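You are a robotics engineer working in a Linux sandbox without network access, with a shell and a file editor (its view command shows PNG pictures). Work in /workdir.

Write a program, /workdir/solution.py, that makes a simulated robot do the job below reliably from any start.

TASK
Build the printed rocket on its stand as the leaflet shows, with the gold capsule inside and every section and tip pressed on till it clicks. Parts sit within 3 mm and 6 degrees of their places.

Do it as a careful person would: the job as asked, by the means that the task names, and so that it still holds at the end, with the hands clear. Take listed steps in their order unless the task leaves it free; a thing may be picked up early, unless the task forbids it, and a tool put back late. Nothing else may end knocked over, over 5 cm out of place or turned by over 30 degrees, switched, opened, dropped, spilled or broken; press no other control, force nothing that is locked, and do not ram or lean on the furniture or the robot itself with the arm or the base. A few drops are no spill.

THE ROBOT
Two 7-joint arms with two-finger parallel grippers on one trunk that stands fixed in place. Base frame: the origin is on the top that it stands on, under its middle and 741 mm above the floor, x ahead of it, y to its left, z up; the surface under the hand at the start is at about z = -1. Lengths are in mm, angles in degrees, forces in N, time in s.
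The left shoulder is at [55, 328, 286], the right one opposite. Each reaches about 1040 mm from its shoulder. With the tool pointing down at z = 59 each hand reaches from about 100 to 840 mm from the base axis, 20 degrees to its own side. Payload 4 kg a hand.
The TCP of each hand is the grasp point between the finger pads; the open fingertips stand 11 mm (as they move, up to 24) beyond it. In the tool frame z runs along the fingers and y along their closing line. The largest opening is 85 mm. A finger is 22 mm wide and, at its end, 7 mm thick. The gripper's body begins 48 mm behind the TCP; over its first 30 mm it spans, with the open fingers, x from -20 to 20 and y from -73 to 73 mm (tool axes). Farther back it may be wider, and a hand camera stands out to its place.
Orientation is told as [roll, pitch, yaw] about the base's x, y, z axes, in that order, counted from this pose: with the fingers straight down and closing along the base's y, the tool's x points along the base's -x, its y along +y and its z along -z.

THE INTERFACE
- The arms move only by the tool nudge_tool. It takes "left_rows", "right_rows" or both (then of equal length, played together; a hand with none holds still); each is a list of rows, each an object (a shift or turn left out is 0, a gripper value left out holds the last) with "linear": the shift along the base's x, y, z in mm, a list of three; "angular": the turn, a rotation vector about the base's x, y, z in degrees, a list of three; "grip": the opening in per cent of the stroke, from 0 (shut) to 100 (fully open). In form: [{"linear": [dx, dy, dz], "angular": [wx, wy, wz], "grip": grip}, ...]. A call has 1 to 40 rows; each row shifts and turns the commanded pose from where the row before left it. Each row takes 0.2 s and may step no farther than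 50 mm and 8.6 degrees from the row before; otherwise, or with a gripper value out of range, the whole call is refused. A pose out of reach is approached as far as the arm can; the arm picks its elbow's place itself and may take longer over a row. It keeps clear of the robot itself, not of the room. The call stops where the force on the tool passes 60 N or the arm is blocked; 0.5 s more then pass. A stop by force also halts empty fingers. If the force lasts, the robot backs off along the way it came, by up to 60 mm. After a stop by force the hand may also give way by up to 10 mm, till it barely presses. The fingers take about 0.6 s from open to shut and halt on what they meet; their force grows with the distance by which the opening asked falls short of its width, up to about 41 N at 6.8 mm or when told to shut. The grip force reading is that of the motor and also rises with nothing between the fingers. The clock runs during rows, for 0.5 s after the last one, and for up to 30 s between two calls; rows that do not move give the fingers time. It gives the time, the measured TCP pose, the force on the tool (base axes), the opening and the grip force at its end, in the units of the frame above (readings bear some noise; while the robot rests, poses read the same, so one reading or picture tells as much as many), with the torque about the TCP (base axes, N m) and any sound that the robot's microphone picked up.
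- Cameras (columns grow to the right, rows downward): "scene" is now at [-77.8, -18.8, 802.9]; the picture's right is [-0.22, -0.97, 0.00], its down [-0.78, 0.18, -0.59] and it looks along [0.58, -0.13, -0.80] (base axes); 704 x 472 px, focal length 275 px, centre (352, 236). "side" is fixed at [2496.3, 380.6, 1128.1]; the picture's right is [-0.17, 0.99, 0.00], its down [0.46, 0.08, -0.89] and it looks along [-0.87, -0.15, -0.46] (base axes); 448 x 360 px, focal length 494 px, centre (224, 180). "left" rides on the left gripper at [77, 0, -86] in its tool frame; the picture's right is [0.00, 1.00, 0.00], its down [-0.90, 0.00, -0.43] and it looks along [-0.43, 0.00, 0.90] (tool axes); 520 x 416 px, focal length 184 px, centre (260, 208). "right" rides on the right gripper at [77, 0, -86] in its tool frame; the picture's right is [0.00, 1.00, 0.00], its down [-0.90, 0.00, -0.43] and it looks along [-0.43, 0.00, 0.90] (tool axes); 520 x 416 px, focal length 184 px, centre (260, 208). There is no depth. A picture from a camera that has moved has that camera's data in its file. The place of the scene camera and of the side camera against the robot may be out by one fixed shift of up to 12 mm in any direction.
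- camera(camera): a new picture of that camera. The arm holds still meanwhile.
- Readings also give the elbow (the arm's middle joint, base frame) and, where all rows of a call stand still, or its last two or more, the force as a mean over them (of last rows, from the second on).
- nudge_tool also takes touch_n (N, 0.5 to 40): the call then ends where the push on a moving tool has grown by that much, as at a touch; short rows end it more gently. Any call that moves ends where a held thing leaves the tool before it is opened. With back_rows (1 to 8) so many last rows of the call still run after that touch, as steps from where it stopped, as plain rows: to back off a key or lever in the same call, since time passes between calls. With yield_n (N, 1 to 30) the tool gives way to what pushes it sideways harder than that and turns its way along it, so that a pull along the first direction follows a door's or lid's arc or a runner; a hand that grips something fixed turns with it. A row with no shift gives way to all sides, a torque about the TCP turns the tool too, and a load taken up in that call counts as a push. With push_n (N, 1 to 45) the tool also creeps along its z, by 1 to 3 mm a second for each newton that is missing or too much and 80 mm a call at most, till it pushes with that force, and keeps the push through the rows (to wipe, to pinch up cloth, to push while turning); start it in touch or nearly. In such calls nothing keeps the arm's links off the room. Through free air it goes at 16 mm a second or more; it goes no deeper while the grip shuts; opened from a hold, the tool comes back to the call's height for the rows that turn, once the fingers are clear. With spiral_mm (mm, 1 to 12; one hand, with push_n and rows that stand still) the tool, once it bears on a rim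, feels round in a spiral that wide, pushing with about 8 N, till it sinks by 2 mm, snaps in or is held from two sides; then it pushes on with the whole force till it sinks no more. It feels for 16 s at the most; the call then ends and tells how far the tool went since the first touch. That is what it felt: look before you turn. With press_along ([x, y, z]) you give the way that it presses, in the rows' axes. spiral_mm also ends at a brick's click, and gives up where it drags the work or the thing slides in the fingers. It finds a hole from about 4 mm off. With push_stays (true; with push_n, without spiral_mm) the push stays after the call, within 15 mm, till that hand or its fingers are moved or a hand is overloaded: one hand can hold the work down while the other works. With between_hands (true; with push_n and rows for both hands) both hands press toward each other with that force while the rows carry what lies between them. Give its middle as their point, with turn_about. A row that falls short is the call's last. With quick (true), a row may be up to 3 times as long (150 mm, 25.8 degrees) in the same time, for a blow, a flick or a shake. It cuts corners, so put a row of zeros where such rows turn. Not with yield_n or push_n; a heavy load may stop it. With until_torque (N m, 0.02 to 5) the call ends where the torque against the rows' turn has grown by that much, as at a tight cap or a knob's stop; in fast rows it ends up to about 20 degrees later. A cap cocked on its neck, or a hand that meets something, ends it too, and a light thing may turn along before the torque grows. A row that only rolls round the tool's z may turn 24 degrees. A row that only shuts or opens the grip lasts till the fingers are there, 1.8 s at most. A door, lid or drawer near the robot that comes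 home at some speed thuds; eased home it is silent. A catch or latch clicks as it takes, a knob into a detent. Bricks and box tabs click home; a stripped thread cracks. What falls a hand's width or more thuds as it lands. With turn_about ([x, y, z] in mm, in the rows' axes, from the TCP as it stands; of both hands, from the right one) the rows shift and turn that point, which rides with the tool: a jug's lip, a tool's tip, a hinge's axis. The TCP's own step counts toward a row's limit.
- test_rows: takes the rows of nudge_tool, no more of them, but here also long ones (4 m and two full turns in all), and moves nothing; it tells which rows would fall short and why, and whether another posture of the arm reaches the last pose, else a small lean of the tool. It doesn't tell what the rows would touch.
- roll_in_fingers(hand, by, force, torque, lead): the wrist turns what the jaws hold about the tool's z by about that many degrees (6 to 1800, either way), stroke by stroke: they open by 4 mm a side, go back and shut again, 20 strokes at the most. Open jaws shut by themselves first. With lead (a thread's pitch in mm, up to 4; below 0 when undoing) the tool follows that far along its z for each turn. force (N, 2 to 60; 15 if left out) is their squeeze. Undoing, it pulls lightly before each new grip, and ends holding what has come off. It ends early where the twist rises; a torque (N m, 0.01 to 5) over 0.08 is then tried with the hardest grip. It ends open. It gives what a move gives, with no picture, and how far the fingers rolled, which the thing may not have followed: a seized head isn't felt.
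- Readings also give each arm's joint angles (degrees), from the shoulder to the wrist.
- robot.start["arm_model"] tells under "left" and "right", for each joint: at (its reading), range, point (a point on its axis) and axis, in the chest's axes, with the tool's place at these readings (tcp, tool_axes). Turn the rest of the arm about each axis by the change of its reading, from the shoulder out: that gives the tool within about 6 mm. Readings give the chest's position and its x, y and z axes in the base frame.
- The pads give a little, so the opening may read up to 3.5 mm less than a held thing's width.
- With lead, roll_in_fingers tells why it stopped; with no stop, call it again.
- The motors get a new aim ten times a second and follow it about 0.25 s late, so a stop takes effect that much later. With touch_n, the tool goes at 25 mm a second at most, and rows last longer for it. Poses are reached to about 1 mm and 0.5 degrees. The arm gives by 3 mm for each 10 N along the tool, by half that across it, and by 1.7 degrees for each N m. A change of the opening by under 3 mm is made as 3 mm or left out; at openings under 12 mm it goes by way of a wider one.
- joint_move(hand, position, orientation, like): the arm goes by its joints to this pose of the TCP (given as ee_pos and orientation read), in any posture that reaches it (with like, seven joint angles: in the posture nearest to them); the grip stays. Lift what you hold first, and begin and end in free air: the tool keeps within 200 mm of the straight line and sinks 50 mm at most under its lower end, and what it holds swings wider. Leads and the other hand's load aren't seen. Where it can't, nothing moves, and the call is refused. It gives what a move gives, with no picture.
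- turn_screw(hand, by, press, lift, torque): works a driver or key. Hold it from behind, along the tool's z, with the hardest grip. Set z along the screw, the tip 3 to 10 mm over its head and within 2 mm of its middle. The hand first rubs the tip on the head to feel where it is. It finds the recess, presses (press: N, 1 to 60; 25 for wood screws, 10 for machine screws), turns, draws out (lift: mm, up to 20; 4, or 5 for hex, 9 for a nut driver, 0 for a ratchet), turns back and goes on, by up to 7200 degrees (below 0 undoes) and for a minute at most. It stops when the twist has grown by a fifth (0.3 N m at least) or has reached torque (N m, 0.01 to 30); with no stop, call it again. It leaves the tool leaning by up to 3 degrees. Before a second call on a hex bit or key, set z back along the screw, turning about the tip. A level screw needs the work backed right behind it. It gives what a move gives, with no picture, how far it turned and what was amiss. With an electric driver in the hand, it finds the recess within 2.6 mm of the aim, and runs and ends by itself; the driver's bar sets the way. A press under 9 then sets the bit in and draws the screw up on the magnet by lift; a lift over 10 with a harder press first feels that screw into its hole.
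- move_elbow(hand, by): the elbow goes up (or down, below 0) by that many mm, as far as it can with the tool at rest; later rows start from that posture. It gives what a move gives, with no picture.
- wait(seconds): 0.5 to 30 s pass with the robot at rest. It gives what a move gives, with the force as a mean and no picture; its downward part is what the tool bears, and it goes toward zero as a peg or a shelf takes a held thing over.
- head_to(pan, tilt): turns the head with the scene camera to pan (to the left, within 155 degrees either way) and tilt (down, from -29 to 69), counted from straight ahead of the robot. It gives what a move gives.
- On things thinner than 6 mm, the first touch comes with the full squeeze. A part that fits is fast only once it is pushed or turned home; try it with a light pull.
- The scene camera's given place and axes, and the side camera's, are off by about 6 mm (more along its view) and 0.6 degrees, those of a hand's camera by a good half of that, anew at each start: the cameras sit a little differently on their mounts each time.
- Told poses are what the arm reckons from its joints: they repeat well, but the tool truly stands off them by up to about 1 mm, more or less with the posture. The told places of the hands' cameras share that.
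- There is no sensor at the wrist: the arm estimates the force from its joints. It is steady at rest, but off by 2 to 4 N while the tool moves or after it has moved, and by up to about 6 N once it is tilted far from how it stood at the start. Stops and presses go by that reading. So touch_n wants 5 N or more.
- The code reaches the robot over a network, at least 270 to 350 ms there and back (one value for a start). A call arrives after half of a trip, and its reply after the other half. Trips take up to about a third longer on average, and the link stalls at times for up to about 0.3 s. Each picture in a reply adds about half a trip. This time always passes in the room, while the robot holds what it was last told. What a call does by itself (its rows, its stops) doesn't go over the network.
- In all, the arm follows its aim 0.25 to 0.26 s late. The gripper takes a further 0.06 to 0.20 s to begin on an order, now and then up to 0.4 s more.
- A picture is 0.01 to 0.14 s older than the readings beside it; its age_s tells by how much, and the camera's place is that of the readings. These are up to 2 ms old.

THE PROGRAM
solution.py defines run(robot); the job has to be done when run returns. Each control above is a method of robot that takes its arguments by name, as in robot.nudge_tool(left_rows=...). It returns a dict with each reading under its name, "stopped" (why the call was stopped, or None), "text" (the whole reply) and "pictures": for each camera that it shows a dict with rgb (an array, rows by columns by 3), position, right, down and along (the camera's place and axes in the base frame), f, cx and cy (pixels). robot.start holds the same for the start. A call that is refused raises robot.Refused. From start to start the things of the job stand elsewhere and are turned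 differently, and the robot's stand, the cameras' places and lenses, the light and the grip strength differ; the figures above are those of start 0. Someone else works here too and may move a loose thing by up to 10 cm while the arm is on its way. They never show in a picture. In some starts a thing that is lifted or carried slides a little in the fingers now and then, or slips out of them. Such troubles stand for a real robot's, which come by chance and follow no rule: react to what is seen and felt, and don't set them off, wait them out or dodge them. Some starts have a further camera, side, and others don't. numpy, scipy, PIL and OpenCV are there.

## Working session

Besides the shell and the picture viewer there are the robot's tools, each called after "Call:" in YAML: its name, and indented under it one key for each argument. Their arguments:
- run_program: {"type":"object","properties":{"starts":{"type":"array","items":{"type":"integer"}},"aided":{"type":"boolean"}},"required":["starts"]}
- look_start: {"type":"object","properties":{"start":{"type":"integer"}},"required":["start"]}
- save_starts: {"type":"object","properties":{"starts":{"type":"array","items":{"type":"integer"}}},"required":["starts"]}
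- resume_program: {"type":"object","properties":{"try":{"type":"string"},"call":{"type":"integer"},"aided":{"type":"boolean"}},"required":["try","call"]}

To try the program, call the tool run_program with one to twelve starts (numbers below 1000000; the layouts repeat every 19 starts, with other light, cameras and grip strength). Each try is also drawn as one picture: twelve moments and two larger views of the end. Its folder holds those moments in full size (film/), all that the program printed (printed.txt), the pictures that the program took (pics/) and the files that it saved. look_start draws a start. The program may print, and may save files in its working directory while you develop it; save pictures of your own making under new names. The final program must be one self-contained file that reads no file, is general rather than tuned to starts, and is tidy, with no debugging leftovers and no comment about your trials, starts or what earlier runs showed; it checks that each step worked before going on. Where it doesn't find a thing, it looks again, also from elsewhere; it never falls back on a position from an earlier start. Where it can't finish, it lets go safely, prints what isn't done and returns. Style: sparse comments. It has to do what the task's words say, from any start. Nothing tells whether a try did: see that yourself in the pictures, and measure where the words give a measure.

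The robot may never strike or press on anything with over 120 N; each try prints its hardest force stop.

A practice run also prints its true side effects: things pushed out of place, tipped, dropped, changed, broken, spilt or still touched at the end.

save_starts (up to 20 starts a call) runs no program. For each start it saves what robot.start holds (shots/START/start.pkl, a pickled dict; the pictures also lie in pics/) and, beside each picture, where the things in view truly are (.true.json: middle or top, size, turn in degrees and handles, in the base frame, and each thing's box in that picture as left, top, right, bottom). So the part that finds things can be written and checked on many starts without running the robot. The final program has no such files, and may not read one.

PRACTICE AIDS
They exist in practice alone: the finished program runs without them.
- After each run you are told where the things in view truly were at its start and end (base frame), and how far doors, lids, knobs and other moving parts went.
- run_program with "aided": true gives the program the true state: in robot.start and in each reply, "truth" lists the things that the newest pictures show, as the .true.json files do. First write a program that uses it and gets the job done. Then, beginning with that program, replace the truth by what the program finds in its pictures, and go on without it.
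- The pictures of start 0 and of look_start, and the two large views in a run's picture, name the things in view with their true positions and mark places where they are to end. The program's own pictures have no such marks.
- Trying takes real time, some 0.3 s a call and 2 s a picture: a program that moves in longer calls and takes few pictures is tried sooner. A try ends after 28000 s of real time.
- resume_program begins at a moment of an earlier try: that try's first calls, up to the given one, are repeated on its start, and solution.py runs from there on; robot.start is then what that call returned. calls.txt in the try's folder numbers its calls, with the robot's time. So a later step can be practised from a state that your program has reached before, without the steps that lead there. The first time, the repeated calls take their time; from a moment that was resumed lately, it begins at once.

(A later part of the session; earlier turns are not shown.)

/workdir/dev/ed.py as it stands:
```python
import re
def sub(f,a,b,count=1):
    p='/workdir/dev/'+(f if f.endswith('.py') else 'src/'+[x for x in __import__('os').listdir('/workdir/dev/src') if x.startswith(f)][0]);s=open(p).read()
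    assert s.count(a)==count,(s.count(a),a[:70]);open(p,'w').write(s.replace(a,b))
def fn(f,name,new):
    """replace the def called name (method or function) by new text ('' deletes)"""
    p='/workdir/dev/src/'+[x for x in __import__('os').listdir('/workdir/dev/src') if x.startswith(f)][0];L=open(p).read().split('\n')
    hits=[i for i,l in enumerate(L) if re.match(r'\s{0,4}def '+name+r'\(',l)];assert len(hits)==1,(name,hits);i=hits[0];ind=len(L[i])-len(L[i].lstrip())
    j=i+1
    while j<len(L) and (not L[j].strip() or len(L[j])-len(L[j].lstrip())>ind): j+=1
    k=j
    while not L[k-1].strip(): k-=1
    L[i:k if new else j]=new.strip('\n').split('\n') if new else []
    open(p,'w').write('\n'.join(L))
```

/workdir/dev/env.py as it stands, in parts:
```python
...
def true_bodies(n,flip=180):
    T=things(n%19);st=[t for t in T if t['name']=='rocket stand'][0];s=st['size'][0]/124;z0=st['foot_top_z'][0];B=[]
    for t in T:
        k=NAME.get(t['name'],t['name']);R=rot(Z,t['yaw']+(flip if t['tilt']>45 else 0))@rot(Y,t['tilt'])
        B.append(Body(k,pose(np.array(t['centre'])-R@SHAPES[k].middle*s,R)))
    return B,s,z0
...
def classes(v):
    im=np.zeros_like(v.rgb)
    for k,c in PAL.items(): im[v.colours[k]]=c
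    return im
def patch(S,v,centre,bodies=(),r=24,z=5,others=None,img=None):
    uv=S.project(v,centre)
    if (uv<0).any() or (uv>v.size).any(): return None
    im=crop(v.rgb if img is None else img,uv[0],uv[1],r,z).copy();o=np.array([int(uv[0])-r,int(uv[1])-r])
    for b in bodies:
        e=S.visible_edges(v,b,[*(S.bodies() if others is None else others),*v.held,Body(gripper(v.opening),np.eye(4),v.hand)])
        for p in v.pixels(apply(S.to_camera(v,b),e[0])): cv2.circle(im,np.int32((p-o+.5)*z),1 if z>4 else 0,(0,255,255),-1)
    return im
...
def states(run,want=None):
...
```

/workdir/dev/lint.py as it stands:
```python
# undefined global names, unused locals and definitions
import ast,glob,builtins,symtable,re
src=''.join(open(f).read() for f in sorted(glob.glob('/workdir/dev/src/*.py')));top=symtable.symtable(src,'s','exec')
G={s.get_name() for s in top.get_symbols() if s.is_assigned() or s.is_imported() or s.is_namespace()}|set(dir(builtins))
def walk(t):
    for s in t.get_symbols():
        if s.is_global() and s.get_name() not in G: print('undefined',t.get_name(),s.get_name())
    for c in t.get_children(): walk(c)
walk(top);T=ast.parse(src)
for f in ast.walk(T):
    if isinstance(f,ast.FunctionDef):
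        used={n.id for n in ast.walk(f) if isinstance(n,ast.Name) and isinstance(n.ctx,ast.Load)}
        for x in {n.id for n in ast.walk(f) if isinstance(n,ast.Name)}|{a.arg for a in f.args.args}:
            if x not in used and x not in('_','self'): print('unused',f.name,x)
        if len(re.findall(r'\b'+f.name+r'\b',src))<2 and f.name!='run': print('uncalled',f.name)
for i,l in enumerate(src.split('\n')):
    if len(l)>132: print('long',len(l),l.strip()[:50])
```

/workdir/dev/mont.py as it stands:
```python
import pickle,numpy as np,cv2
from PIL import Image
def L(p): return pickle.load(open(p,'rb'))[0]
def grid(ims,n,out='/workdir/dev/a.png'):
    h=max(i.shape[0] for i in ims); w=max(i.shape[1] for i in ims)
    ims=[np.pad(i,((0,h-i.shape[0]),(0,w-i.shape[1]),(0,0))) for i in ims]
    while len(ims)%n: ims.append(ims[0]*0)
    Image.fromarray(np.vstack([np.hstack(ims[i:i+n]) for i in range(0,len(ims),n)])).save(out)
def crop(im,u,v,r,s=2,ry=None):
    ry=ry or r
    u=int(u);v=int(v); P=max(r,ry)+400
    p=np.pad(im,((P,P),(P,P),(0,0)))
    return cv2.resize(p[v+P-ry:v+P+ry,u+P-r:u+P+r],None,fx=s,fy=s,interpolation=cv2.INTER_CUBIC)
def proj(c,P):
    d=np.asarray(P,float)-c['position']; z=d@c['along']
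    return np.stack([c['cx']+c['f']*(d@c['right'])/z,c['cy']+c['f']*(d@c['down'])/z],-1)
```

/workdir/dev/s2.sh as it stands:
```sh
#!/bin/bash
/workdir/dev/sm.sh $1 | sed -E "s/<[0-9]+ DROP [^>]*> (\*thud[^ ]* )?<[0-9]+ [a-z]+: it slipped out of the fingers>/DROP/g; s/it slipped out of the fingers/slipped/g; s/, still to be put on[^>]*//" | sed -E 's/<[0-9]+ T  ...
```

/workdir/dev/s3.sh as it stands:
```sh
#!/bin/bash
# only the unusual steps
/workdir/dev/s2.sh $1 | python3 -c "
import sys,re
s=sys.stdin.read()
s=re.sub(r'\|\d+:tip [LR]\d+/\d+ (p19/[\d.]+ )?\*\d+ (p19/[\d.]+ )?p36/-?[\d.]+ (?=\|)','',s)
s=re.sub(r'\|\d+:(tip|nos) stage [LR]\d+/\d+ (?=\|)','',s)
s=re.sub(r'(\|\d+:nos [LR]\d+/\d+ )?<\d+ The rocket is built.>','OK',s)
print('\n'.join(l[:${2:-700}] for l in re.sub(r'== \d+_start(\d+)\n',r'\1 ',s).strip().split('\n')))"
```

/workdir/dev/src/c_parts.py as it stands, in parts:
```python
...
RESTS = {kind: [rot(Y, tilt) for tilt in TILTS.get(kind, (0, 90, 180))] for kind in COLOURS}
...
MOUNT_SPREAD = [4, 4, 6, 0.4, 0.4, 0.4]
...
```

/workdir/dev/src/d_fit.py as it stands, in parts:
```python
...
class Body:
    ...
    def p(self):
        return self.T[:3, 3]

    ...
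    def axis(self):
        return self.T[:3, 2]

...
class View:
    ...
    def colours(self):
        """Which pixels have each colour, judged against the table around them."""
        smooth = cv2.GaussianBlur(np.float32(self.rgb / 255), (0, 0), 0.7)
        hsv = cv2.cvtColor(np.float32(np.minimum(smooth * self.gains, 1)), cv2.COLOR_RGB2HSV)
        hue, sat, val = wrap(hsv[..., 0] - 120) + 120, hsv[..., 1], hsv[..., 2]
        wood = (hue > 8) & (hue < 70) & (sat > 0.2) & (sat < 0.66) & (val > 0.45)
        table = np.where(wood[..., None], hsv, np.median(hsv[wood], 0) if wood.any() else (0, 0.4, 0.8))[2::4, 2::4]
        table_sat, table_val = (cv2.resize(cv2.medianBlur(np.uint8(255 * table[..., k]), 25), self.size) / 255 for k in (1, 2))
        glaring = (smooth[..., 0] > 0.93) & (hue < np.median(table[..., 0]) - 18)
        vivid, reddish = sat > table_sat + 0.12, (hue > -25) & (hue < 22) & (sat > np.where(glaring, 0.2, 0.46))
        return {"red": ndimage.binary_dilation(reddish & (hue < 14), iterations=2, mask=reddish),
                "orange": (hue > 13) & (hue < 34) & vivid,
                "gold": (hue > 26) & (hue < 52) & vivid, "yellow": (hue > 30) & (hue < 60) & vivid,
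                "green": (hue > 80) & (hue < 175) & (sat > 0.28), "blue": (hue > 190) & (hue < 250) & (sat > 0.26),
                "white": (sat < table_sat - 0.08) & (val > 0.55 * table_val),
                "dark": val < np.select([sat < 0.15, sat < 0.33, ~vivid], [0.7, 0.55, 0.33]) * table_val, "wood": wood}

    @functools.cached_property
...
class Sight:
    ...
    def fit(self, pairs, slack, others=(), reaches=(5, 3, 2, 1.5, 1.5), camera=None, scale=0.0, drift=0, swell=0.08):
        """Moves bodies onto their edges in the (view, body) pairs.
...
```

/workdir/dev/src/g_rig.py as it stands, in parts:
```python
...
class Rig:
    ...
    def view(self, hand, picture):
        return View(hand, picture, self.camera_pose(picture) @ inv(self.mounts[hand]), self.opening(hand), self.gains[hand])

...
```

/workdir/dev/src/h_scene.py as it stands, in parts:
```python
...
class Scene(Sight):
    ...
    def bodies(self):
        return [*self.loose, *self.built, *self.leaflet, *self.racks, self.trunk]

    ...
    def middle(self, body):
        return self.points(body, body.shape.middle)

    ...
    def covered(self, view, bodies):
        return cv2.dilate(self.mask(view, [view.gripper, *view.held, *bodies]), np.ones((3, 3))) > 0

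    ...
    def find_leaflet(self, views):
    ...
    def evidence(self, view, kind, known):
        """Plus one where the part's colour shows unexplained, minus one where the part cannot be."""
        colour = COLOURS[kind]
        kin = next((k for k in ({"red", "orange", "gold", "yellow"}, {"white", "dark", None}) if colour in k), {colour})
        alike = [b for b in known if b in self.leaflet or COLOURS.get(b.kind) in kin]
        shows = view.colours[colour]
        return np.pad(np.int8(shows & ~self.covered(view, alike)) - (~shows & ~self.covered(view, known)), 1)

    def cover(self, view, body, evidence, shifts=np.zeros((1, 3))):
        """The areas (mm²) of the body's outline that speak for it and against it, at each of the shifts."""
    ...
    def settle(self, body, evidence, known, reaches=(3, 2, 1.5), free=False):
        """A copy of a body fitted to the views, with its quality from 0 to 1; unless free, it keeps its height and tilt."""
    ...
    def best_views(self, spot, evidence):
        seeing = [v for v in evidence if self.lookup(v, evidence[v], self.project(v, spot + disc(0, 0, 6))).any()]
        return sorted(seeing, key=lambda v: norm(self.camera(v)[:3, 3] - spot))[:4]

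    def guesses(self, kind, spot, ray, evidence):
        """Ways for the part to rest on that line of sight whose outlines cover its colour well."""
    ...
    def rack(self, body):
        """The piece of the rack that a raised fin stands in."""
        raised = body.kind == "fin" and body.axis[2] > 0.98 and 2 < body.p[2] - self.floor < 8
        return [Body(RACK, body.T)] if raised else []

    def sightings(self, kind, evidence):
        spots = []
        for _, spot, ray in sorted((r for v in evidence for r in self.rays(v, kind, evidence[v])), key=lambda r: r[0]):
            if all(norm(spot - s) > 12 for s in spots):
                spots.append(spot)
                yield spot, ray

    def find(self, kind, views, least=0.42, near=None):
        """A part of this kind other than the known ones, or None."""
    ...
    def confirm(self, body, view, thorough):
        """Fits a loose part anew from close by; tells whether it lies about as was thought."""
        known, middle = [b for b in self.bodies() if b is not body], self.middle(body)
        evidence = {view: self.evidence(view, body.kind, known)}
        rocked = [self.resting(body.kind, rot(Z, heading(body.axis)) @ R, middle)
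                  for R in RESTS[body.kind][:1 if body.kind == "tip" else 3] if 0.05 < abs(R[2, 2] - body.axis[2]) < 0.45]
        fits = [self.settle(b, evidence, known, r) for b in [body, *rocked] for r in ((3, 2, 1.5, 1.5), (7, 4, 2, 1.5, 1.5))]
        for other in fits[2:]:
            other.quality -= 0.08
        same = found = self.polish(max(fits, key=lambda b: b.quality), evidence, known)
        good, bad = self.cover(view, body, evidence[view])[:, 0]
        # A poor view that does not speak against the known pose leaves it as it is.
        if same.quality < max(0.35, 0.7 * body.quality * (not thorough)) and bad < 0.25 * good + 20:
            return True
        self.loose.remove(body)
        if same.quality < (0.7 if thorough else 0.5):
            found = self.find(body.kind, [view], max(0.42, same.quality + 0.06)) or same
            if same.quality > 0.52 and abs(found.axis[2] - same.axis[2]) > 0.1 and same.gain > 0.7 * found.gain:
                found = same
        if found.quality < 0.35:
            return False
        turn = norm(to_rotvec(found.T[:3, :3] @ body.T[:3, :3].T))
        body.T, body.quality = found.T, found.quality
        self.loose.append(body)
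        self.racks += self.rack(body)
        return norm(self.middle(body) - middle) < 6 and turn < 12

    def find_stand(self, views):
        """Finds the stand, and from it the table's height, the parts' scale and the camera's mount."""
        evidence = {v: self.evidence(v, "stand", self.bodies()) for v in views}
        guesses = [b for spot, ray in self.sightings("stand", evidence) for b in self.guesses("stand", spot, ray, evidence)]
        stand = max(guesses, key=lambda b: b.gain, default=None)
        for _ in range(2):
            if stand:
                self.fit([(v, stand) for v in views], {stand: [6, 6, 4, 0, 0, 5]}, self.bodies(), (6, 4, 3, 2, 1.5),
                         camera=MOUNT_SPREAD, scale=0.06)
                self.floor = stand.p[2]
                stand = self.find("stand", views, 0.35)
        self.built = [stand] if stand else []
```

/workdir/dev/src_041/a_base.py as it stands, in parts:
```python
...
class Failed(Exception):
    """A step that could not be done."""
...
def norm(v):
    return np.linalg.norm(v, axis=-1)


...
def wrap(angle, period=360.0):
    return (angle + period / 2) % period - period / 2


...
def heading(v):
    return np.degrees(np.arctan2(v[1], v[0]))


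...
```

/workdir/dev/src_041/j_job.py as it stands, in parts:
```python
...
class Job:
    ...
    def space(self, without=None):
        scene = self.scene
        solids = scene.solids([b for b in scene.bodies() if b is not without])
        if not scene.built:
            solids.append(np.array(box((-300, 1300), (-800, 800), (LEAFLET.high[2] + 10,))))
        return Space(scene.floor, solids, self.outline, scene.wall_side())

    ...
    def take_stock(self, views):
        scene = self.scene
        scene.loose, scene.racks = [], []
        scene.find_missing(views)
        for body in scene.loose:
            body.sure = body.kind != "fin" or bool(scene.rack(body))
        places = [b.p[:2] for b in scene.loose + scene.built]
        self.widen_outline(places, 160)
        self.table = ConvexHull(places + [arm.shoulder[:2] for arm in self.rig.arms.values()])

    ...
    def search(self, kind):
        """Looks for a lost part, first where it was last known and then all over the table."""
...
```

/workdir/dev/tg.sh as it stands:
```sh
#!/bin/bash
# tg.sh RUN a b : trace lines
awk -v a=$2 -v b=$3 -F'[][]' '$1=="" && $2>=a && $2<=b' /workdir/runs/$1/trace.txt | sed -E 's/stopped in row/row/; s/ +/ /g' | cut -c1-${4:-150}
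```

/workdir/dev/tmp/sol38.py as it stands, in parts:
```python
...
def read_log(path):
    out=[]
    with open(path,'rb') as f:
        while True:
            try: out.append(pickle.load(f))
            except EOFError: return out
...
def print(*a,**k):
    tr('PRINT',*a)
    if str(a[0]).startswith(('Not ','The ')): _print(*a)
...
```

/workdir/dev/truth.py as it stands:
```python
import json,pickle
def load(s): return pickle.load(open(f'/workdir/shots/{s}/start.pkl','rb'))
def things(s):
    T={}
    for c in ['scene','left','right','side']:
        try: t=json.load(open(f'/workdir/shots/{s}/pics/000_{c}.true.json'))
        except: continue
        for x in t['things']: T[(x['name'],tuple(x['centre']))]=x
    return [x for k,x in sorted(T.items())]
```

Call:
run_program:
  starts: [1009,1003,1014,1000,1001,1012,1016,1004]
  aided: true

```text
start 1009: the program ran to its end; ended at 1226 s after 634 calls; force stops 0; side effects: none; picture: runs/043_start1009/film.png
truly, at the start (base frame, mm): rocket stand middle [546.0, -171.0, 10.0], turned 66.0 degrees; tail section middle [374.0, -207.0, 20.0], turned -174.0 degrees; fin middle [297.0, -125.0, 17.0], turned 23.0 degrees; fin middle [282.0, -88.0, 17.0], turned 23.0 degrees; fin middle [266.0, -51.0, 17.0], turned 23.0 degrees; fin middle [250.0, -15.0, 17.0], turned 23.0 degrees; capsule middle [700.0, -136.0, 3.0], turned 74.0 degrees; booster middle [930.0, -69.0, 25.0], turned -161.0 degrees; booster middle [853.0, -12.0, 25.0], turned 83.0 degrees; collar middle [700.0, -9.0, 2.0], turned 100.0 degrees; tank section middle [796.0, -44.0, 13.0], turned 122.0 degrees; band middle [398.0, 42.0, 2.0], turned 13.0 degrees; cabin section middle [607.0, -37.0, 8.0], turned -125.0 degrees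; nose cone middle [861.0, -196.0, 11.0], turned 37.0 degrees; booster tip middle [508.0, -37.0, 1.0], turned 171.0 degrees; booster tip middle [254.0, 159.0, 1.0], turned 131.0 degrees
truly, at the end (base frame, mm): rocket stand middle [544.0, -175.0, 10.0], turned 66.0 degrees; tail section middle [544.0, -175.0, 41.0], turned 156.0 degrees; fin middle [576.0, -190.0, 40.0], turned -24.0 degrees; fin middle [558.0, -143.0, 40.0], turned 66.0 degrees; fin middle [529.0, -208.0, 40.0], turned -114.0 degrees; fin middle [511.0, -161.0, 39.0], turned 156.0 degrees; capsule middle [544.0, -175.0, 159.0], turned 21.0 degrees; booster middle [557.0, -210.0, 46.0], turned -80.0 degrees; booster middle [530.0, -140.0, 46.0], turned -2.0 degrees; tank section middle [544.0, -175.0, 96.0], turned -173.0 degrees; band middle [544.0, -175.0, 120.0], turned 3.0 degrees; cabin section middle [544.0, -175.0, 139.0], turned -118.0 degrees; nose cone middle [544.0, -175.0, 175.0], turned 12.0 degrees; booster tip middle [530.0, -140.0, 86.0], turned 123.0 degrees; booster tip middle [557.0, -210.0, 86.0], turned -88.0 degrees
The rocket is built.

start 1003: the program ran to its end; ended at 1046 s after 524 calls; force stops 0; side effects: none; picture: runs/043_start1003/film.png
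truly, at the start (base frame, mm): rocket stand middle [244.0, 84.0, 13.0], turned -116.0 degrees; tail section middle [443.0, 204.0, 23.0], turned -166.0 degrees; fin middle [298.0, 297.0, 20.0], turned -96.0 degrees; fin middle [334.0, 293.0, 20.0], turned -96.0 degrees; fin middle [371.0, 290.0, 20.0], turned -96.0 degrees; fin middle [408.0, 286.0, 20.0], turned -96.0 degrees; capsule middle [344.0, -119.0, 5.0], turned 10.0 degrees; booster middle [429.0, -171.0, 29.0], turned -48.0 degrees; booster middle [203.0, -130.0, 29.0], turned -148.0 degrees; collar middle [289.0, 214.0, 4.0], turned -174.0 degrees; tank section middle [131.0, -169.0, 16.0], turned -22.0 degrees; band middle [124.0, -57.0, 4.0], turned 43.0 degrees; cabin section middle [358.0, -218.0, 10.0], turned 136.0 degrees; nose cone middle [378.0, 22.0, 14.0], turned -128.0 degrees; booster tip middle [185.0, 392.0, 2.0], turned -16.0 degrees; booster tip middle [405.0, 393.0, 2.0], turned 69.0 degrees
truly, at the end (base frame, mm): rocket stand middle [244.0, 83.0, 13.0], turned -116.0 degrees; tail section middle [244.0, 83.0, 47.0], turned 154.0 degrees; fin middle [279.0, 66.0, 45.0], turned -26.0 degrees; fin middle [227.0, 48.0, 45.0], turned -116.0 degrees; fin middle [209.0, 101.0, 45.0], turned 154.0 degrees; fin middle [261.0, 118.0, 45.0], turned 64.0 degrees; booster middle [257.0, 45.0, 52.0], turned -1.0 degrees; booster middle [231.0, 122.0, 52.0], turned -85.0 degrees; collar middle [244.0, 83.0, 80.0], turned 161.0 degrees; tank section middle [244.0, 83.0, 107.0], turned -93.0 degrees; band middle [244.0, 83.0, 133.0], turned 62.0 degrees; cabin section middle [244.0, 83.0, 154.0], turned 79.0 degrees; nose cone middle [244.0, 83.0, 193.0], turned -72.0 degrees; booster tip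 middle [257.0, 45.0, 96.0], turned -23.0 degrees; booster tip middle [231.0, 122.0, 96.0], turned 59.0 degrees; fin holder middle [353.0, 292.0, 0.0], turned -96.0 degrees
The rocket is built.

start 1014: the program ran to its end; ended at 1131 s after 546 calls; force stops 0; side effects: none; picture: runs/043_start1014/film.png
truly, at the start (base frame, mm): rocket stand middle [420.0, 75.0, 14.0], turned 174.0 degrees; tail section middle [93.0, -39.0, 23.0], turned 146.0 degrees; fin middle [262.0, -54.0, 20.0], turned -15.0 degrees; fin middle [273.0, -16.0, 20.0], turned -15.0 degrees; fin middle [283.0, 23.0, 20.0], turned -15.0 degrees; fin middle [293.0, 62.0, 20.0], turned -15.0 degrees; capsule middle [510.0, -40.0, 7.0], turned 90.0 degrees; booster middle [660.0, 200.0, 28.0], turned 98.0 degrees; booster middle [738.0, 104.0, 28.0], turned -25.0 degrees; collar middle [527.0, -99.0, 6.0], turned -54.0 degrees; tank section middle [629.0, -18.0, 16.0], turned 112.0 degrees; band middle [649.0, 98.0, 6.0], turned -67.0 degrees; cabin section middle [588.0, -172.0, 12.0], turned 144.0 degrees; nose cone middle [809.0, -30.0, 15.0], turned 61.0 degrees; booster tip middle [447.0, -66.0, 5.0], turned -45.0 degrees; booster tip middle [484.0, -176.0, 5.0], turned -56.0 degrees
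truly, at the end (base frame, mm): rocket stand middle [420.0, 76.0, 14.0], turned 175.0 degrees; tail section middle [421.0, 76.0, 44.0], turned 85.0 degrees; fin middle [386.0, 79.0, 42.0], turned 175.0 degrees; fin middle [424.0, 110.0, 42.0], turned 85.0 degrees; fin middle [455.0, 73.0, 42.0], turned -5.0 degrees; fin middle [417.0, 41.0, 42.0], turned -95.0 degrees; capsule middle [420.0, 76.0, 158.0], turned 114.0 degrees; booster middle [393.0, 53.0, 49.0], turned 93.0 degrees; booster middle [449.0, 99.0, 49.0], turned -166.0 degrees; collar middle [421.0, 76.0, 74.0], turned -13.0 degrees; tank section middle [421.0, 76.0, 97.0], turned 78.0 degrees; band middle [421.0, 76.0, 120.0], turned -42.0 degrees; cabin section middle [421.0, 76.0, 139.0], turned -162.0 degrees; nose cone middle [421.0, 76.0, 174.0], turned 77.0 degrees; booster tip middle [393.0, 53.0, 87.0], turned 174.0 degrees; booster tip middle [449.0, 99.0, 87.0], turned -129.0 degrees
The rocket is built.

start 1000: the program ran to its end; ended at 1189 s after 583 calls; force stops 0; side effects: none; picture: runs/043_start1000/film.png
truly, at the start (base frame, mm): rocket stand middle [385.0, -104.0, 17.0], turned 80.0 degrees; tail section middle [63.0, 203.0, 27.0], turned -82.0 degrees; fin middle [239.0, -101.0, 24.0], turned -5.0 degrees; fin middle [242.0, -63.0, 24.0], turned -5.0 degrees; fin middle [245.0, -26.0, 24.0], turned -5.0 degrees; fin middle [248.0, 11.0, 24.0], turned -5.0 degrees; capsule middle [346.0, 22.0, 10.0], turned -132.0 degrees; booster middle [646.0, -112.0, 33.0], turned -51.0 degrees; booster middle [733.0, 27.0, 33.0], turned -36.0 degrees; collar middle [402.0, 21.0, 8.0], turned -168.0 degrees; tank section middle [285.0, -274.0, 20.0],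 turned -133.0 degrees; band middle [702.0, -273.0, 8.0], turned -134.0 degrees; cabin section middle [445.0, -254.0, 15.0], turned -101.0 degrees; nose cone middle [583.0, 32.0, 19.0], turned 69.0 degrees; booster tip middle [305.0, 68.0, 7.0], turned -82.0 degrees; booster tip middle [231.0, 72.0, 7.0], turned -160.0 degrees
truly, at the end (base frame, mm): rocket stand middle [385.0, -104.0, 17.0], turned 80.0 degrees; tail section middle [385.0, -104.0, 50.0], turned -10.0 degrees; fin middle [379.0, -141.0, 49.0], turned -100.0 degrees; fin middle [422.0, -111.0, 49.0], turned -10.0 degrees; fin middle [392.0, -66.0, 49.0], turned 80.0 degrees; fin middle [348.0, -97.0, 49.0], turned 170.0 degrees; booster middle [408.0, -136.0, 56.0], turned -1.0 degrees; booster middle [362.0, -72.0, 56.0], turned -90.0 degrees; collar middle [385.0, -104.0, 83.0], turned -163.0 degrees; tank section middle [385.0, -104.0, 108.0], turned 173.0 degrees; band middle [385.0, -104.0, 134.0], turned -41.0 degrees; cabin section middle [385.0, -104.0, 154.0], turned -66.0 degrees; nose cone middle [385.0, -104.0, 193.0], turned 19.0 degrees; booster tip middle [362.0, -72.0, 98.0], turned 39.0 degrees; booster tip middle [408.0, -136.0, 98.0], turned -69.0 degrees; leaflet middle [496.0, 236.0, 126.0], turned 5.0 degrees
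The rocket is built.

start 1001: the program ran to its end; ended at 1368 s after 663 calls; force stops 0; side effects: none; picture: runs/043_start1001/film.png
truly, at the start (base frame, mm): rocket stand middle [571.0, -224.0, 20.0], turned 29.0 degrees; tail section middle [369.0, -221.0, 31.0], turned -158.0 degrees; fin middle [271.0, -92.0, 27.0], turned -28.0 degrees; fin middle [288.0, -60.0, 27.0], turned -28.0 degrees; fin middle [306.0, -28.0, 27.0], turned -28.0 degrees; fin middle [323.0, 5.0, 27.0], turned -28.0 degrees; capsule middle [714.0, -144.0, 13.0], turned -95.0 degrees; booster middle [525.0, 75.0, 36.0], turned -105.0 degrees; booster middle [731.0, 17.0, 36.0], turned 112.0 degrees; collar middle [421.0, 22.0, 11.0], turned 138.0 degrees; tank section middle [953.0, -128.0, 23.0], turned 44.0 degrees; band middle [740.0, -49.0, 11.0], turned 166.0 degrees; cabin section middle [910.0, -20.0, 18.0], turned 176.0 degrees; nose cone middle [597.0, -83.0, 22.0], turned -24.0 degrees; booster tip middle [606.0, 13.0, 10.0], turned 94.0 degrees; booster tip middle [405.0, -82.0, 10.0], turned 132.0 degrees
truly, at the end (base frame, mm): rocket stand middle [571.0, -224.0, 20.0], turned 29.0 degrees; tail section middle [572.0, -224.0, 54.0], turned -151.0 degrees; fin middle [552.0, -190.0, 52.0], turned 121.0 degrees; fin middle [591.0, -257.0, 52.0], turned -61.0 degrees; fin middle [605.0, -205.0, 52.0], turned 29.0 degrees; fin middle [538.0, -242.0, 52.0], turned -151.0 degrees; booster middle [582.0, -184.0, 60.0], turned 145.0 degrees; booster middle [560.0, -263.0, 60.0], turned 157.0 degrees; collar middle [572.0, -224.0, 87.0], turned 121.0 degrees; tank section middle [572.0, -224.0, 113.0], turned 104.0 degrees; band middle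 [572.0, -224.0, 140.0], turned 120.0 degrees; cabin section middle [572.0, -224.0, 160.0], turned 75.0 degrees; nose cone middle [572.0, -224.0, 200.0], turned 13.0 degrees; booster tip middle [582.0, -184.0, 103.0], turned -94.0 degrees; booster tip middle [560.0, -263.0, 103.0], turned -102.0 degrees
The rocket is built.

start 1012: the program ran to its end; ended at 919 s after 480 calls; force stops 0; side effects: none; picture: runs/043_start1012/film.png
truly, at the start (base frame, mm): rocket stand middle [395.0, -86.0, 13.0], turned -96.0 degrees; tail section middle [308.0, -277.0, 23.0], turned 80.0 degrees; fin middle [235.0, -119.0, 19.0], turned 0.0 degrees; fin middle [235.0, -84.0, 19.0], turned 0.0 degrees; fin middle [235.0, -49.0, 19.0], turned 0.0 degrees; fin middle [235.0, -13.0, 19.0], turned 0.0 degrees; capsule middle [750.0, -338.0, 5.0], turned 117.0 degrees; booster middle [498.0, -27.0, 29.0], turned 158.0 degrees; booster middle [596.0, -331.0, 29.0], turned -46.0 degrees; collar middle [98.0, -134.0, 4.0], turned -60.0 degrees; tank section middle [327.0, -208.0, 16.0], turned -17.0 degrees; band middle [562.0, -69.0, 4.0], turned 43.0 degrees; cabin section middle [668.0, -52.0, 11.0], turned 136.0 degrees; nose cone middle [553.0, -156.0, 14.0], turned -160.0 degrees; booster tip middle [232.0, -239.0, 2.0], turned -49.0 degrees; booster tip middle [120.0, -54.0, 2.0], turned -177.0 degrees
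truly, at the end (base frame, mm): rocket stand middle [395.0, -85.0, 13.0], turned -96.0 degrees; tail section middle [395.0, -86.0, 47.0], turned 174.0 degrees; fin middle [356.0, -81.0, 45.0], turned 174.0 degrees; fin middle [392.0, -124.0, 45.0], turned -96.0 degrees; fin middle [399.0, -47.0, 45.0], turned 84.0 degrees; fin middle [434.0, -90.0, 45.0], turned -6.0 degrees; capsule middle [396.0, -86.0, 177.0], turned 96.0 degrees; booster middle [421.0, -117.0, 53.0], turned 137.0 degrees; booster middle [369.0, -54.0, 53.0], turned -66.0 degrees; collar middle [395.0, -86.0, 81.0], turned -126.0 degrees; tank section middle [395.0, -86.0, 107.0], turned -68.0 degrees; band middle [395.0, -86.0, 133.0], turned 37.0 degrees; cabin section middle [395.0, -86.0, 154.0], turned -155.0 degrees; nose cone middle [395.0, -86.0, 194.0], turned -142.0 degrees; booster tip middle [369.0, -54.0, 96.0], turned 140.0 degrees; booster tip middle [421.0, -117.0, 96.0], turned -25.0 degrees
The rocket is built.

start 1016: the program ran to its end; ended at 1122 s after 574 calls; force stops 0; side effects: none; picture: runs/043_start1016/film.png
truly, at the start (base frame, mm): rocket stand middle [457.0, -4.0, 13.0], turned -83.0 degrees; tail section middle [283.0, -237.0, 23.0], turned -12.0 degrees; fin middle [352.0, -57.0, 20.0], turned 31.0 degrees; fin middle [334.0, -27.0, 20.0], turned 31.0 degrees; fin middle [315.0, 4.0, 20.0], turned 31.0 degrees; fin middle [297.0, 35.0, 20.0], turned 31.0 degrees; booster middle [453.0, 151.0, 28.0], turned 1.0 degrees; booster middle [842.0, 19.0, 28.0], turned -177.0 degrees; collar middle [394.0, 128.0, 5.0], turned -157.0 degrees; tank section middle [589.0, 62.0, 16.0], turned 142.0 degrees; band middle [667.0, -95.0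, 5.0], turned -111.0 degrees; cabin section middle [780.0, 67.0, 11.0], turned -165.0 degrees; nose cone middle [745.0, -6.0, 14.0], turned -68.0 degrees; booster tip middle [518.0, 131.0, 4.0], turned 27.0 degrees; booster tip middle [314.0, -122.0, 4.0], turned 167.0 degrees; leaflet middle [483.0, 315.0, 134.0], turned 14.0 degrees
truly, at the end (base frame, mm): rocket stand middle [458.0, -3.0, 13.0], turned -83.0 degrees; tail section middle [458.0, -3.0, 44.0], turned -83.0 degrees; fin middle [422.0, -8.0, 43.0], turned -173.0 degrees; fin middle [454.0, 33.0, 43.0], turned 97.0 degrees; fin middle [463.0, -39.0, 43.0], turned -83.0 degrees; booster middle [488.0, -26.0, 50.0], turned -81.0 degrees; booster middle [428.0, 20.0, 50.0], turned 116.0 degrees; collar middle [458.0, -3.0, 76.0], turned -179.0 degrees; tank section middle [458.0, -3.0, 100.0], turned 119.0 degrees; band middle [458.0, -3.0, 124.0], turned -74.0 degrees; cabin section middle [458.0, -3.0, 143.0], turned -174.0 degrees; nose cone middle [458.0, -3.0, 180.0], turned 138.0 degrees; booster tip middle [488.0, -26.0, 90.0], turned -56.0 degrees; booster tip middle [428.0, 20.0, 90.0], turned -161.0 degrees; leaflet middle [483.0, 315.0, 134.0], turned 14.0 degrees
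The rocket is built.

start 1004: the program ran to its end; ended at 1181 s after 589 calls; force stops 0; side effects: none; picture: runs/043_start1004/film.png
truly, at the start (base frame, mm): rocket stand middle [252.0, -253.0, 9.0], turned -108.0 degrees; tail section middle [319.0, -43.0, 19.0], turned -11.0 degrees; fin middle [226.0, 55.0, 16.0], turned -66.0 degrees; fin middle [263.0, 71.0, 16.0], turned -66.0 degrees; fin middle [300.0, 88.0, 16.0], turned -66.0 degrees; fin middle [338.0, 104.0, 16.0], turned -66.0 degrees; capsule middle [235.0, -56.0, 2.0], turned 99.0 degrees; booster middle [451.0, -357.0, 25.0], turned 155.0 degrees; booster middle [331.0, -499.0, 25.0], turned -1.0 degrees; collar middle [375.0, 198.0, 1.0], turned -8.0 degrees; tank section middle [383.0, -282.0, 12.0], turned 179.0 degrees; band middle [341.0, -396.0, 1.0], turned -44.0 degrees; cabin section middle [434.0, -178.0, 7.0], turned 7.0 degrees; nose cone middle [151.0, -380.0, 11.0], turned -28.0 degrees; booster tip middle [433.0, 131.0, 0.0], turned 8.0 degrees; booster tip middle [385.0, -63.0, 0.0], turned 163.0 degrees
truly, at the end (base frame, mm): rocket stand middle [252.0, -253.0, 9.0], turned -108.0 degrees; tail section middle [252.0, -253.0, 41.0], turned 72.0 degrees; fin middle [218.0, -241.0, 39.0], turned 162.0 degrees; fin middle [241.0, -288.0, 39.0], turned -108.0 degrees; fin middle [264.0, -219.0, 39.0], turned 72.0 degrees; fin middle [287.0, -264.0, 39.0], turned -18.0 degrees; booster middle [235.0, -219.0, 46.0], turned 167.0 degrees; booster middle [269.0, -288.0, 46.0], turned -19.0 degrees; collar middle [252.0, -253.0, 72.0], turned -11.0 degrees; tank section middle [252.0, -253.0, 97.0], turned 133.0 degrees; band middle [252.0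, -253.0, 121.0], turned -7.0 degrees; cabin section middle [252.0, -253.0, 141.0], turned 18.0 degrees; nose cone middle [252.0, -253.0, 178.0], turned 27.0 degrees; booster tip middle [269.0, -287.0, 87.0], turned -43.0 degrees; booster tip middle [235.0, -219.0, 87.0], turned 68.0 degrees; fin holder middle [279.0, 79.0, -2.0], turned -66.0 degrees
The rocket is built.
```

```bash
cd /workdir/dev && cp -r src src_043; ./s3.sh 043 900
```

```text
1000 |335:tan R8/8 SLID |379:ban R0/0 <388 band: slipped> |390:ban search R0/0 |523:nos R35/60 p20/0.0 press *22 p44/-0.1 OK
1001 |72:fin R7/8 p12/0.1 |118:fin R8/7 p12/0.0 |279:tip L61/55 <303 tip: slipped> |305:tip search L54/60 SLID p19/2.0 p36/4.8 <366 tip: the tip is not on its seat> |367:tip search stage R15/6 |521:cab stage R33/30 REPLAN |528:cab search R37/38 SLID OK
1003 OK
1004 <19 tail: the stand was not found> |47:tai R15/15 REPLAN |53:tai R15/15 REPLAN |70:tai search R15/15 SLID |181:fin L0/0 SLID <194 T [-1.6  0.8  3.5] tilt 1/3 fin> <196 T [-2.   1.5  3.7] tilt 0/3 fin> <198 T [-1.2  1.2  4. ] tilt 0/3 fin> p12/0.5 |253:boo R33/60 <263 booster: the fingers met something beside the booster> OK
1009 |90:fin R15/15 <104 T [0.4 0.3 6.4] tilt 1/7 fin> p12/0.9 <115 T [ 0.2 -1.1  4.6] tilt 1/5 fin> p12/0.0 <126 T [-0.3 -1.9  3.4] tilt 0/7 fin> p12/0.3 <137 T [-0.7 -2.   3.1] tilt 1/7 fin> p12/10.0 |214:boo R30/30 SLID |329:tip R56/60 <340 tip: slipped> |343:tip search R56/60 p19/1.7 *28 p36/3.4 |540:nos R35/60 REPLAN |547:nos search stage R3/0 OK
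1012 OK
1014 |29:tai R22/22 REPLAN |452:nos stage R20/13 *thud1 <463 nose: slipped> |465:nos search R15/15 OK
1016 |51:fin R0/0 <64 T [0.3 0.7 3.3] tilt 0/2 fin> <66 T [0.8 0.2 3.2] tilt 1/2 fin> p12/0.1 |489:nos R55/37 <498 nose: slipped> |501:nos search R53/60 OK
```

```bash
cd /workdir/dev && grep -A17 "survey ->" ../runs/043_start1004/trace.txt | grep -E "survey|stand|booster|tail|cabin" | cut -c1-90; ./tg.sh 043_start1004 47 90 120 | grep -vE "add|pick -> F"; ./tg.sh 043_start1004 253 280 150 | tail -n +3; python3 ov.py 043_start1004 $(python3 -c "
exec(open('env.py').read())
print(*[e[0] for e in read_log('/workdir/runs/043_start1004/states.pkl') if e[0]<=19][:6])") - 260 208 260 0.8 208
```

```text
[47]  survey -> scale 0.994 floor -9.2
   stand [ 251.9 -252.9   -9.2] yaw 72.1 tilt 0.0 q0.68
   booster [ 450.9 -356.7   -9.2] yaw 0.0 tilt 0.0 q0.83
   booster [ 303.4 -540.7    1.8] yaw 55.4 tilt 90.0 q0.74
   tail [318.2 -42.6  -9.2] yaw 78.8 tilt 0.0 q0.55
   cabin [ 433.  -177.6   -9.2] yaw 0.0 tilt 0.0 q0.67 cpu 49
[47] add =========== tail
[47] survey -> scale 0.994 floor -9.2
[47] pick tail [318.2 -42.6 -9.2] yaw 78.8 tilt 0.0 q0.55 right cost 32 lean 15/15 w 43.7
[50] confirm -> True tail [318.7 -42.9 -9.2] yaw 78.8 tilt 0.0 q0.49
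[52] confirm -> False tail [363.5 19. -9.3] yaw 30.3 tilt 0.0 q0.60
[64] inspect -> True tail [363.6 18.7 -9.2] yaw 80.5 tilt 0.0 q0.59 cpu 5
[64] pick tail [363.6 18.7 -9.2] yaw 80.5 tilt 0.0 q0.59 right cost 37 lean 15/15 w 43.7
[67] confirm -> True tail [363.5 19. -9.2] yaw 80.2 tilt 0.0 q0.45
[69] confirm -> False tail [363.5 19. -9.2] yaw 80.2 tilt 0.0 q0.45
[70] search 
[80] inspect -> True tail [363.5 18.7 -9. ] yaw 80.0 tilt 0.0 q0.62 cpu 5
[80] pick tail [363.5 18.7 -9. ] yaw 80.0 tilt 0.0 q0.62 right cost 40 lean 15/15 w 43.7
[83] confirm -> True tail [363.2 19. -9. ] yaw 80.0 tilt 0.0 q0.67
[85] confirm -> True tail [363.3 18.9 -9.1] yaw 80.0 tilt 0.0 q0.63
[86] lower -> short -0.3 off [-0.3 -0.4] at [364.9 15.8 41.8] F [ 2.4 -0.7 0. ] op 56.3 t 250 
[88] check_held -> False [-10. -0. 50.3] ax [ 14.6 0.2 -55.4] score 0.64/0.64
[89] pick -> True at [365.2 16.1 130.4] F [ 0.9 -2.8 -2.9] op 43.5 t 255 
[253] add =========== booster
[253] pick booster [ 303.4 -540.7 1.8] yaw 55.4 tilt 90.0 q0.74 right cost 189 lean 33/60 w 21.9
[259] confirm -> True booster [ 303.4 -540.7 1.8] yaw 55.4 tilt 90.0 q0.74
[261] confirm -> True booster [ 303.4 -540.7 1.8] yaw 55.4 tilt 90.0 q0.74
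[263] lower -> short 5.6 off [0.4 0.2] at [ 317.5 -530.3 29.6] F [ 0.5 0.9 -0.3] op 38.7 t 588 row 3 (right hand): the force on the to
[263] PRINT booster: the fingers met something beside the booster
[263] recover 
[265] add =========== booster
[277] inspect -> True booster [ 331.4 -498.5 -9.1] yaw 0.0 tilt 0.0 q0.73
[277] pick booster [ 331.4 -498.5 -9.1] yaw 0.0 tilt 0.0 q0.73 right cost 49 lean 15/15 w 21.9
[280] confirm -> True booster [ 331.3 -498.2 -9.1] yaw 0.0 tilt 0.0 q0.85
```

View /workdir/dev/a.png

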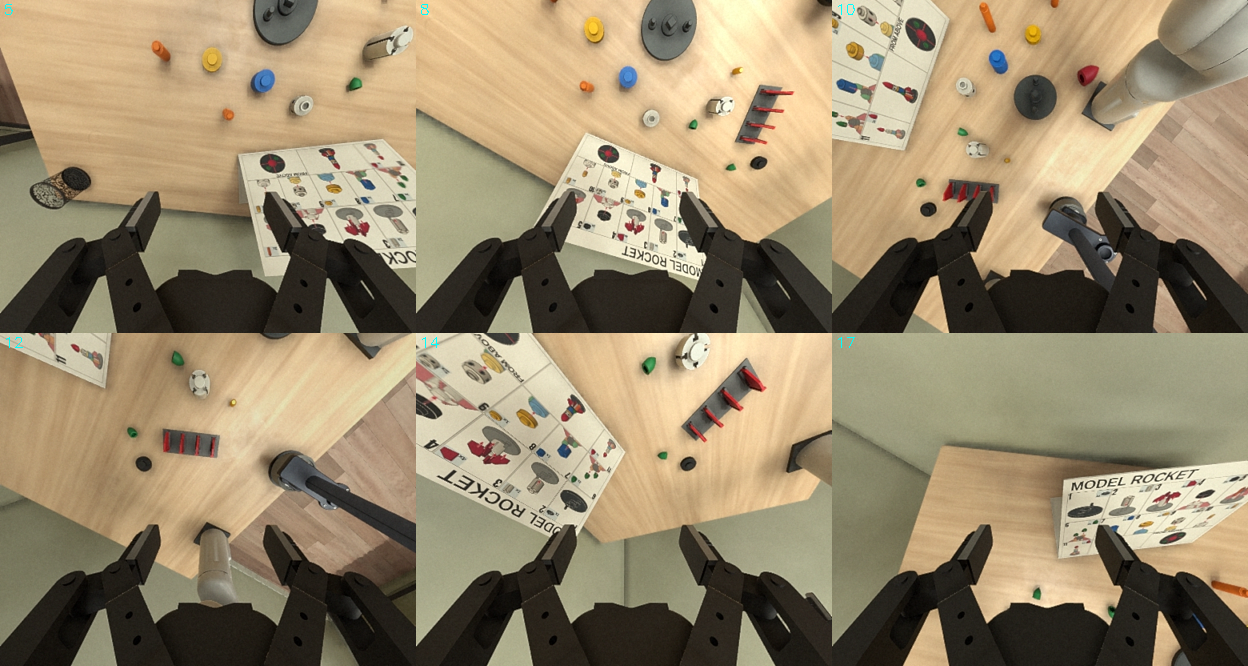

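```bash
cd /workdir/dev && cat > q.py <<'EOF'
exec(open('env.py').read())
E=list(states('043_start1004',lambda e:e[0]<=19));S=E[0][1];V=[e[2] for e in E]
S.scale,S.floor=1.0,-4.0;S.find_leaflet(V)
ev={v:S.evidence(v,'stand',S.bodies()) for v in V}
for sp,ray in S.sightings('stand',ev):
    for b in S.guesses('stand',sp,ray,ev):
        c=S.settle(b,ev,S.bodies(),(6,4,3,2));print(b.p,round(b.gain),len(S.best_views(sp,ev)),'%.2f %.2f'%(c.score,c.quality))
ims=[]
for n,S,v in states('043_start1004',lambda e:e[0] in(259,261,50,67,69)):
    k='booster' if n>100 else 'tail'
    c=[b for b in S.loose if b.kind==k]
    b=c[0] if c else b
    known=[x for x in S.bodies() if x is not b];ev={v:S.evidence(v,k,known)};c=S.settle(b,ev,known)
    print(n,S.cover(v,b,ev[v])[:,0],'%.2f %.2f %.0f'%(c.score,c.quality,c.seen))
    ims+=[patch(S,v,S.middle(b),[b],60,2),patch(S,v,S.middle(b),[b],60,2,img=classes(v))]
    if n==261: break
grid(ims[::2]+ims[1::2],5)
EOF
python3 q.py
```

```text
[ 261.  -249.6   -4. ] 22845 3 0.21 0.21
[ 243.3 -250.8   -4. ] 17747 2 0.26 0.26
[265.1  84.1  -4. ] 4965 4 0.17 0.09
[ 252.1 -249.2   -4. ] 22168 3 0.22 0.22
[803.5 -61.   -4. ] 2771 2 0.07 0.05
[257.8  80.2  -4. ] 1027 3 0.16 0.08
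[288.3  76.9  -4. ] 4217 4 0.15 0.07
[800.6 -23.4  -4. ] 2034 2 0.09 0.06
50 [1360.7 1088.6] 0.70 0.50 372
67 [1319.7 1046.6] 0.63 0.45 403
69 [ 752.3 1457.6] 0.65 0.32 399
259 [1205.6  267.9] 0.23 0.23 185
261 [1188.9  109.2] 0.28 0.28 178
```

View /workdir/dev/a.png

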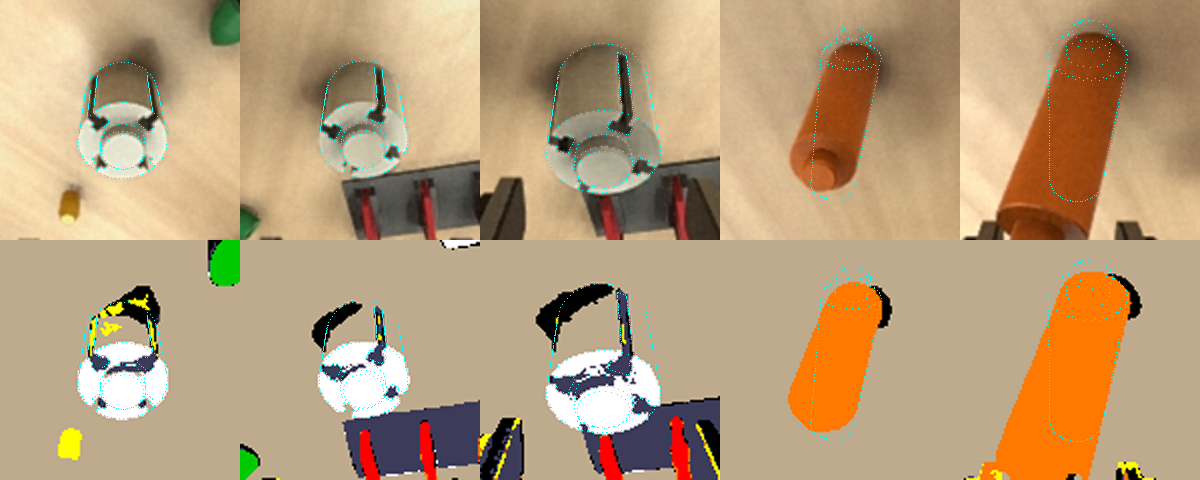

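```bash
cd /workdir/dev && cat > e.py <<'EOF'
from ed import *
sub('d','''[0.7, 0.55, 0.33]) * table_val, "wood": wood}''','''[0.7, 0.55, 0.33]) * table_val,
                "shade": val < 0.72 * table_val, "wood": wood}''')
sub('h','''        shows = view.colours[colour]
        return np.pad(np.int8(shows & ~self.covered(view, alike)) - (~shows & ~self.covered(view, known)), 1)
''','''        shows = view.colours[colour]
        possible = shows | self.covered(view, known) | view.colours["shade"] & (colour == "white")
        return np.pad(np.int8(shows & ~self.covered(view, alike)) - ~possible, 1)
''')
sub('h','''        # A poor view that does not speak against the known pose leaves it as it is.
        if same.quality < max(0.35, 0.7 * body.quality * (not thorough)) and bad < 0.25 * good + 20:
''','''        # A poor view that does not speak against a well-known pose leaves it as it is.
        if not thorough and same.quality < max(0.35, 0.7 * body.quality) and bad < 0.25 * good + 20:
''')
sub('j','''            body.sure = body.kind != "fin" or bool(scene.rack(body))
''','''            body.sure = bool(scene.rack(body)) if body.kind == "fin" else abs(body.axis[2] - RESTS[body.kind][0][2, 2]) < 0.45
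''')
fn('h','find_stand','''
    def find_stand(self, views):
        """Finds the stand, and from it the table's height, the parts' scale and the camera's mount."""
        evidence, mounts = {v: self.evidence(v, "stand", self.bodies()) for v in views}, self.mounts
        guesses = [b for spot, ray in self.sightings("stand", evidence) for b in self.guesses("stand", spot, ray, evidence)]
        for stand in sorted(guesses, key=lambda b: -b.gain)[:4]:
            self.mounts, self.scale = dict(mounts), 1.0
            for reaches, least in (((12, 9, 6, 4, 3, 2), 0.25), ((6, 4, 3, 2, 1.5), 0.35)):
                if stand:
                    self.fit([(v, stand) for v in views], {stand: [8, 8, 4, 0, 0, 5]}, self.bodies(), reaches,
                             camera=MOUNT_SPREAD, scale=0.06)
                    self.floor = stand.p[2]
                    stand = self.find("stand", views, least)
            if stand:
                self.built = [stand]
                return
        raise Failed("the stand was not found")
''')
sub('j','''        if not scene.built:
            raise Failed("the stand was not found")
''','')
EOF
python3 e.py; python3 lint.py; cat > sv3.py <<'EOF'
# stand finding on logged pictures
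exec(open('env.py').read())
import sys,re
for run in sorted(r for a in sys.argv[1:] for r in glob.glob(f'/workdir/runs/{a}*')):
    n0=int(re.search(r'\[(\d+)\] (calibrate|PRINT)',open(run+'/trace.txt').read())[1]);V=[];st=int(run.split('start')[-1])
    for n,S,v in states(run.split('/')[-1]):
        if n>n0: break
        if not V: S0=S
        v.drift=np.zeros(3);V.append(v)
    S=S0;S.scale,S.floor=1.0,-4.0;B,s,z0=true_bodies(st);t=[b for b in B if b.kind=='stand'][0]
    S.find_leaflet(V)
    try: S.find_stand(V);b=S.built[0];print('%d:%.2f/%.0f/%.0f/%.0f'%(st,b.quality,norm(b.p-t.p),abs(wrap(heading(b.T[:3,0])-heading(t.T[:3,0]),180)),100*abs(S.scale-s)),end=' ',flush=True)
    except Failed: print(st,'FAILED',end=' ')
EOF
export OMP_NUM_THREADS=1; (timeout 560 python3 sv3.py 043 040 039 038 > o1.txt 2>&1 & timeout 560 python3 sv3.py 041 034 035 033 > o2.txt 2>&1; wait; cat o1.txt o2.txt)
```

```text
26:0.42/1/2/0 27:0.63/1/0/0 28:0.53/1/3/0 29:0.59/1/1/0 28:0.54/1/1/0 30:0.68/1/0/0 31:0.50/1/1/0 32:0.71/2/1/0 19:0.64/0/1/0 33:0.58/1/0/0 34:0.59/10/0/0 35:0.66/2/0/0 36:0.64/1/0/0 37:0.70/2/0/0 39:0.53/1/0/0 40:0.70/2/1/0 1000:0.61/1/1/0 1001:0.74/1/1/0 1003:0.66/2/0/0 1004:0.59/2/1/0 1009:0.61/1/3/0 1012:0.54/1/3/0 1014:0.70/2/1/0 1016:0.64/1/3/0 10:0.70/1/0/0 11:0.58/1/0/1 12:0.51/1/2/0 13:0.62/2/0/0 8:0.65/1/0/0 9:0.61/1/1/0 14:0.64/1/0/0 15:0.69/8/1/0 16:0.53/2/1/0 17:0.69/2/0/0 18:0.58/1/0/0 9:0.64/1/1/0 20:0.52/1/0/0 21:0.57/1/3/0 22:0.54/1/1/0 24:0.65/1/2/0 38:0.60/2/1/0 42:0.63/1/0/0 33:0.57/1/0/0 41:0.63/1/1/0 43:0.50/2/3/1 44:0.55/2/1/0 45:0.65/1/2/0 46:0.43/2/1/1 47:0.50/1/3/0 48:0.57/0/0/0 
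```

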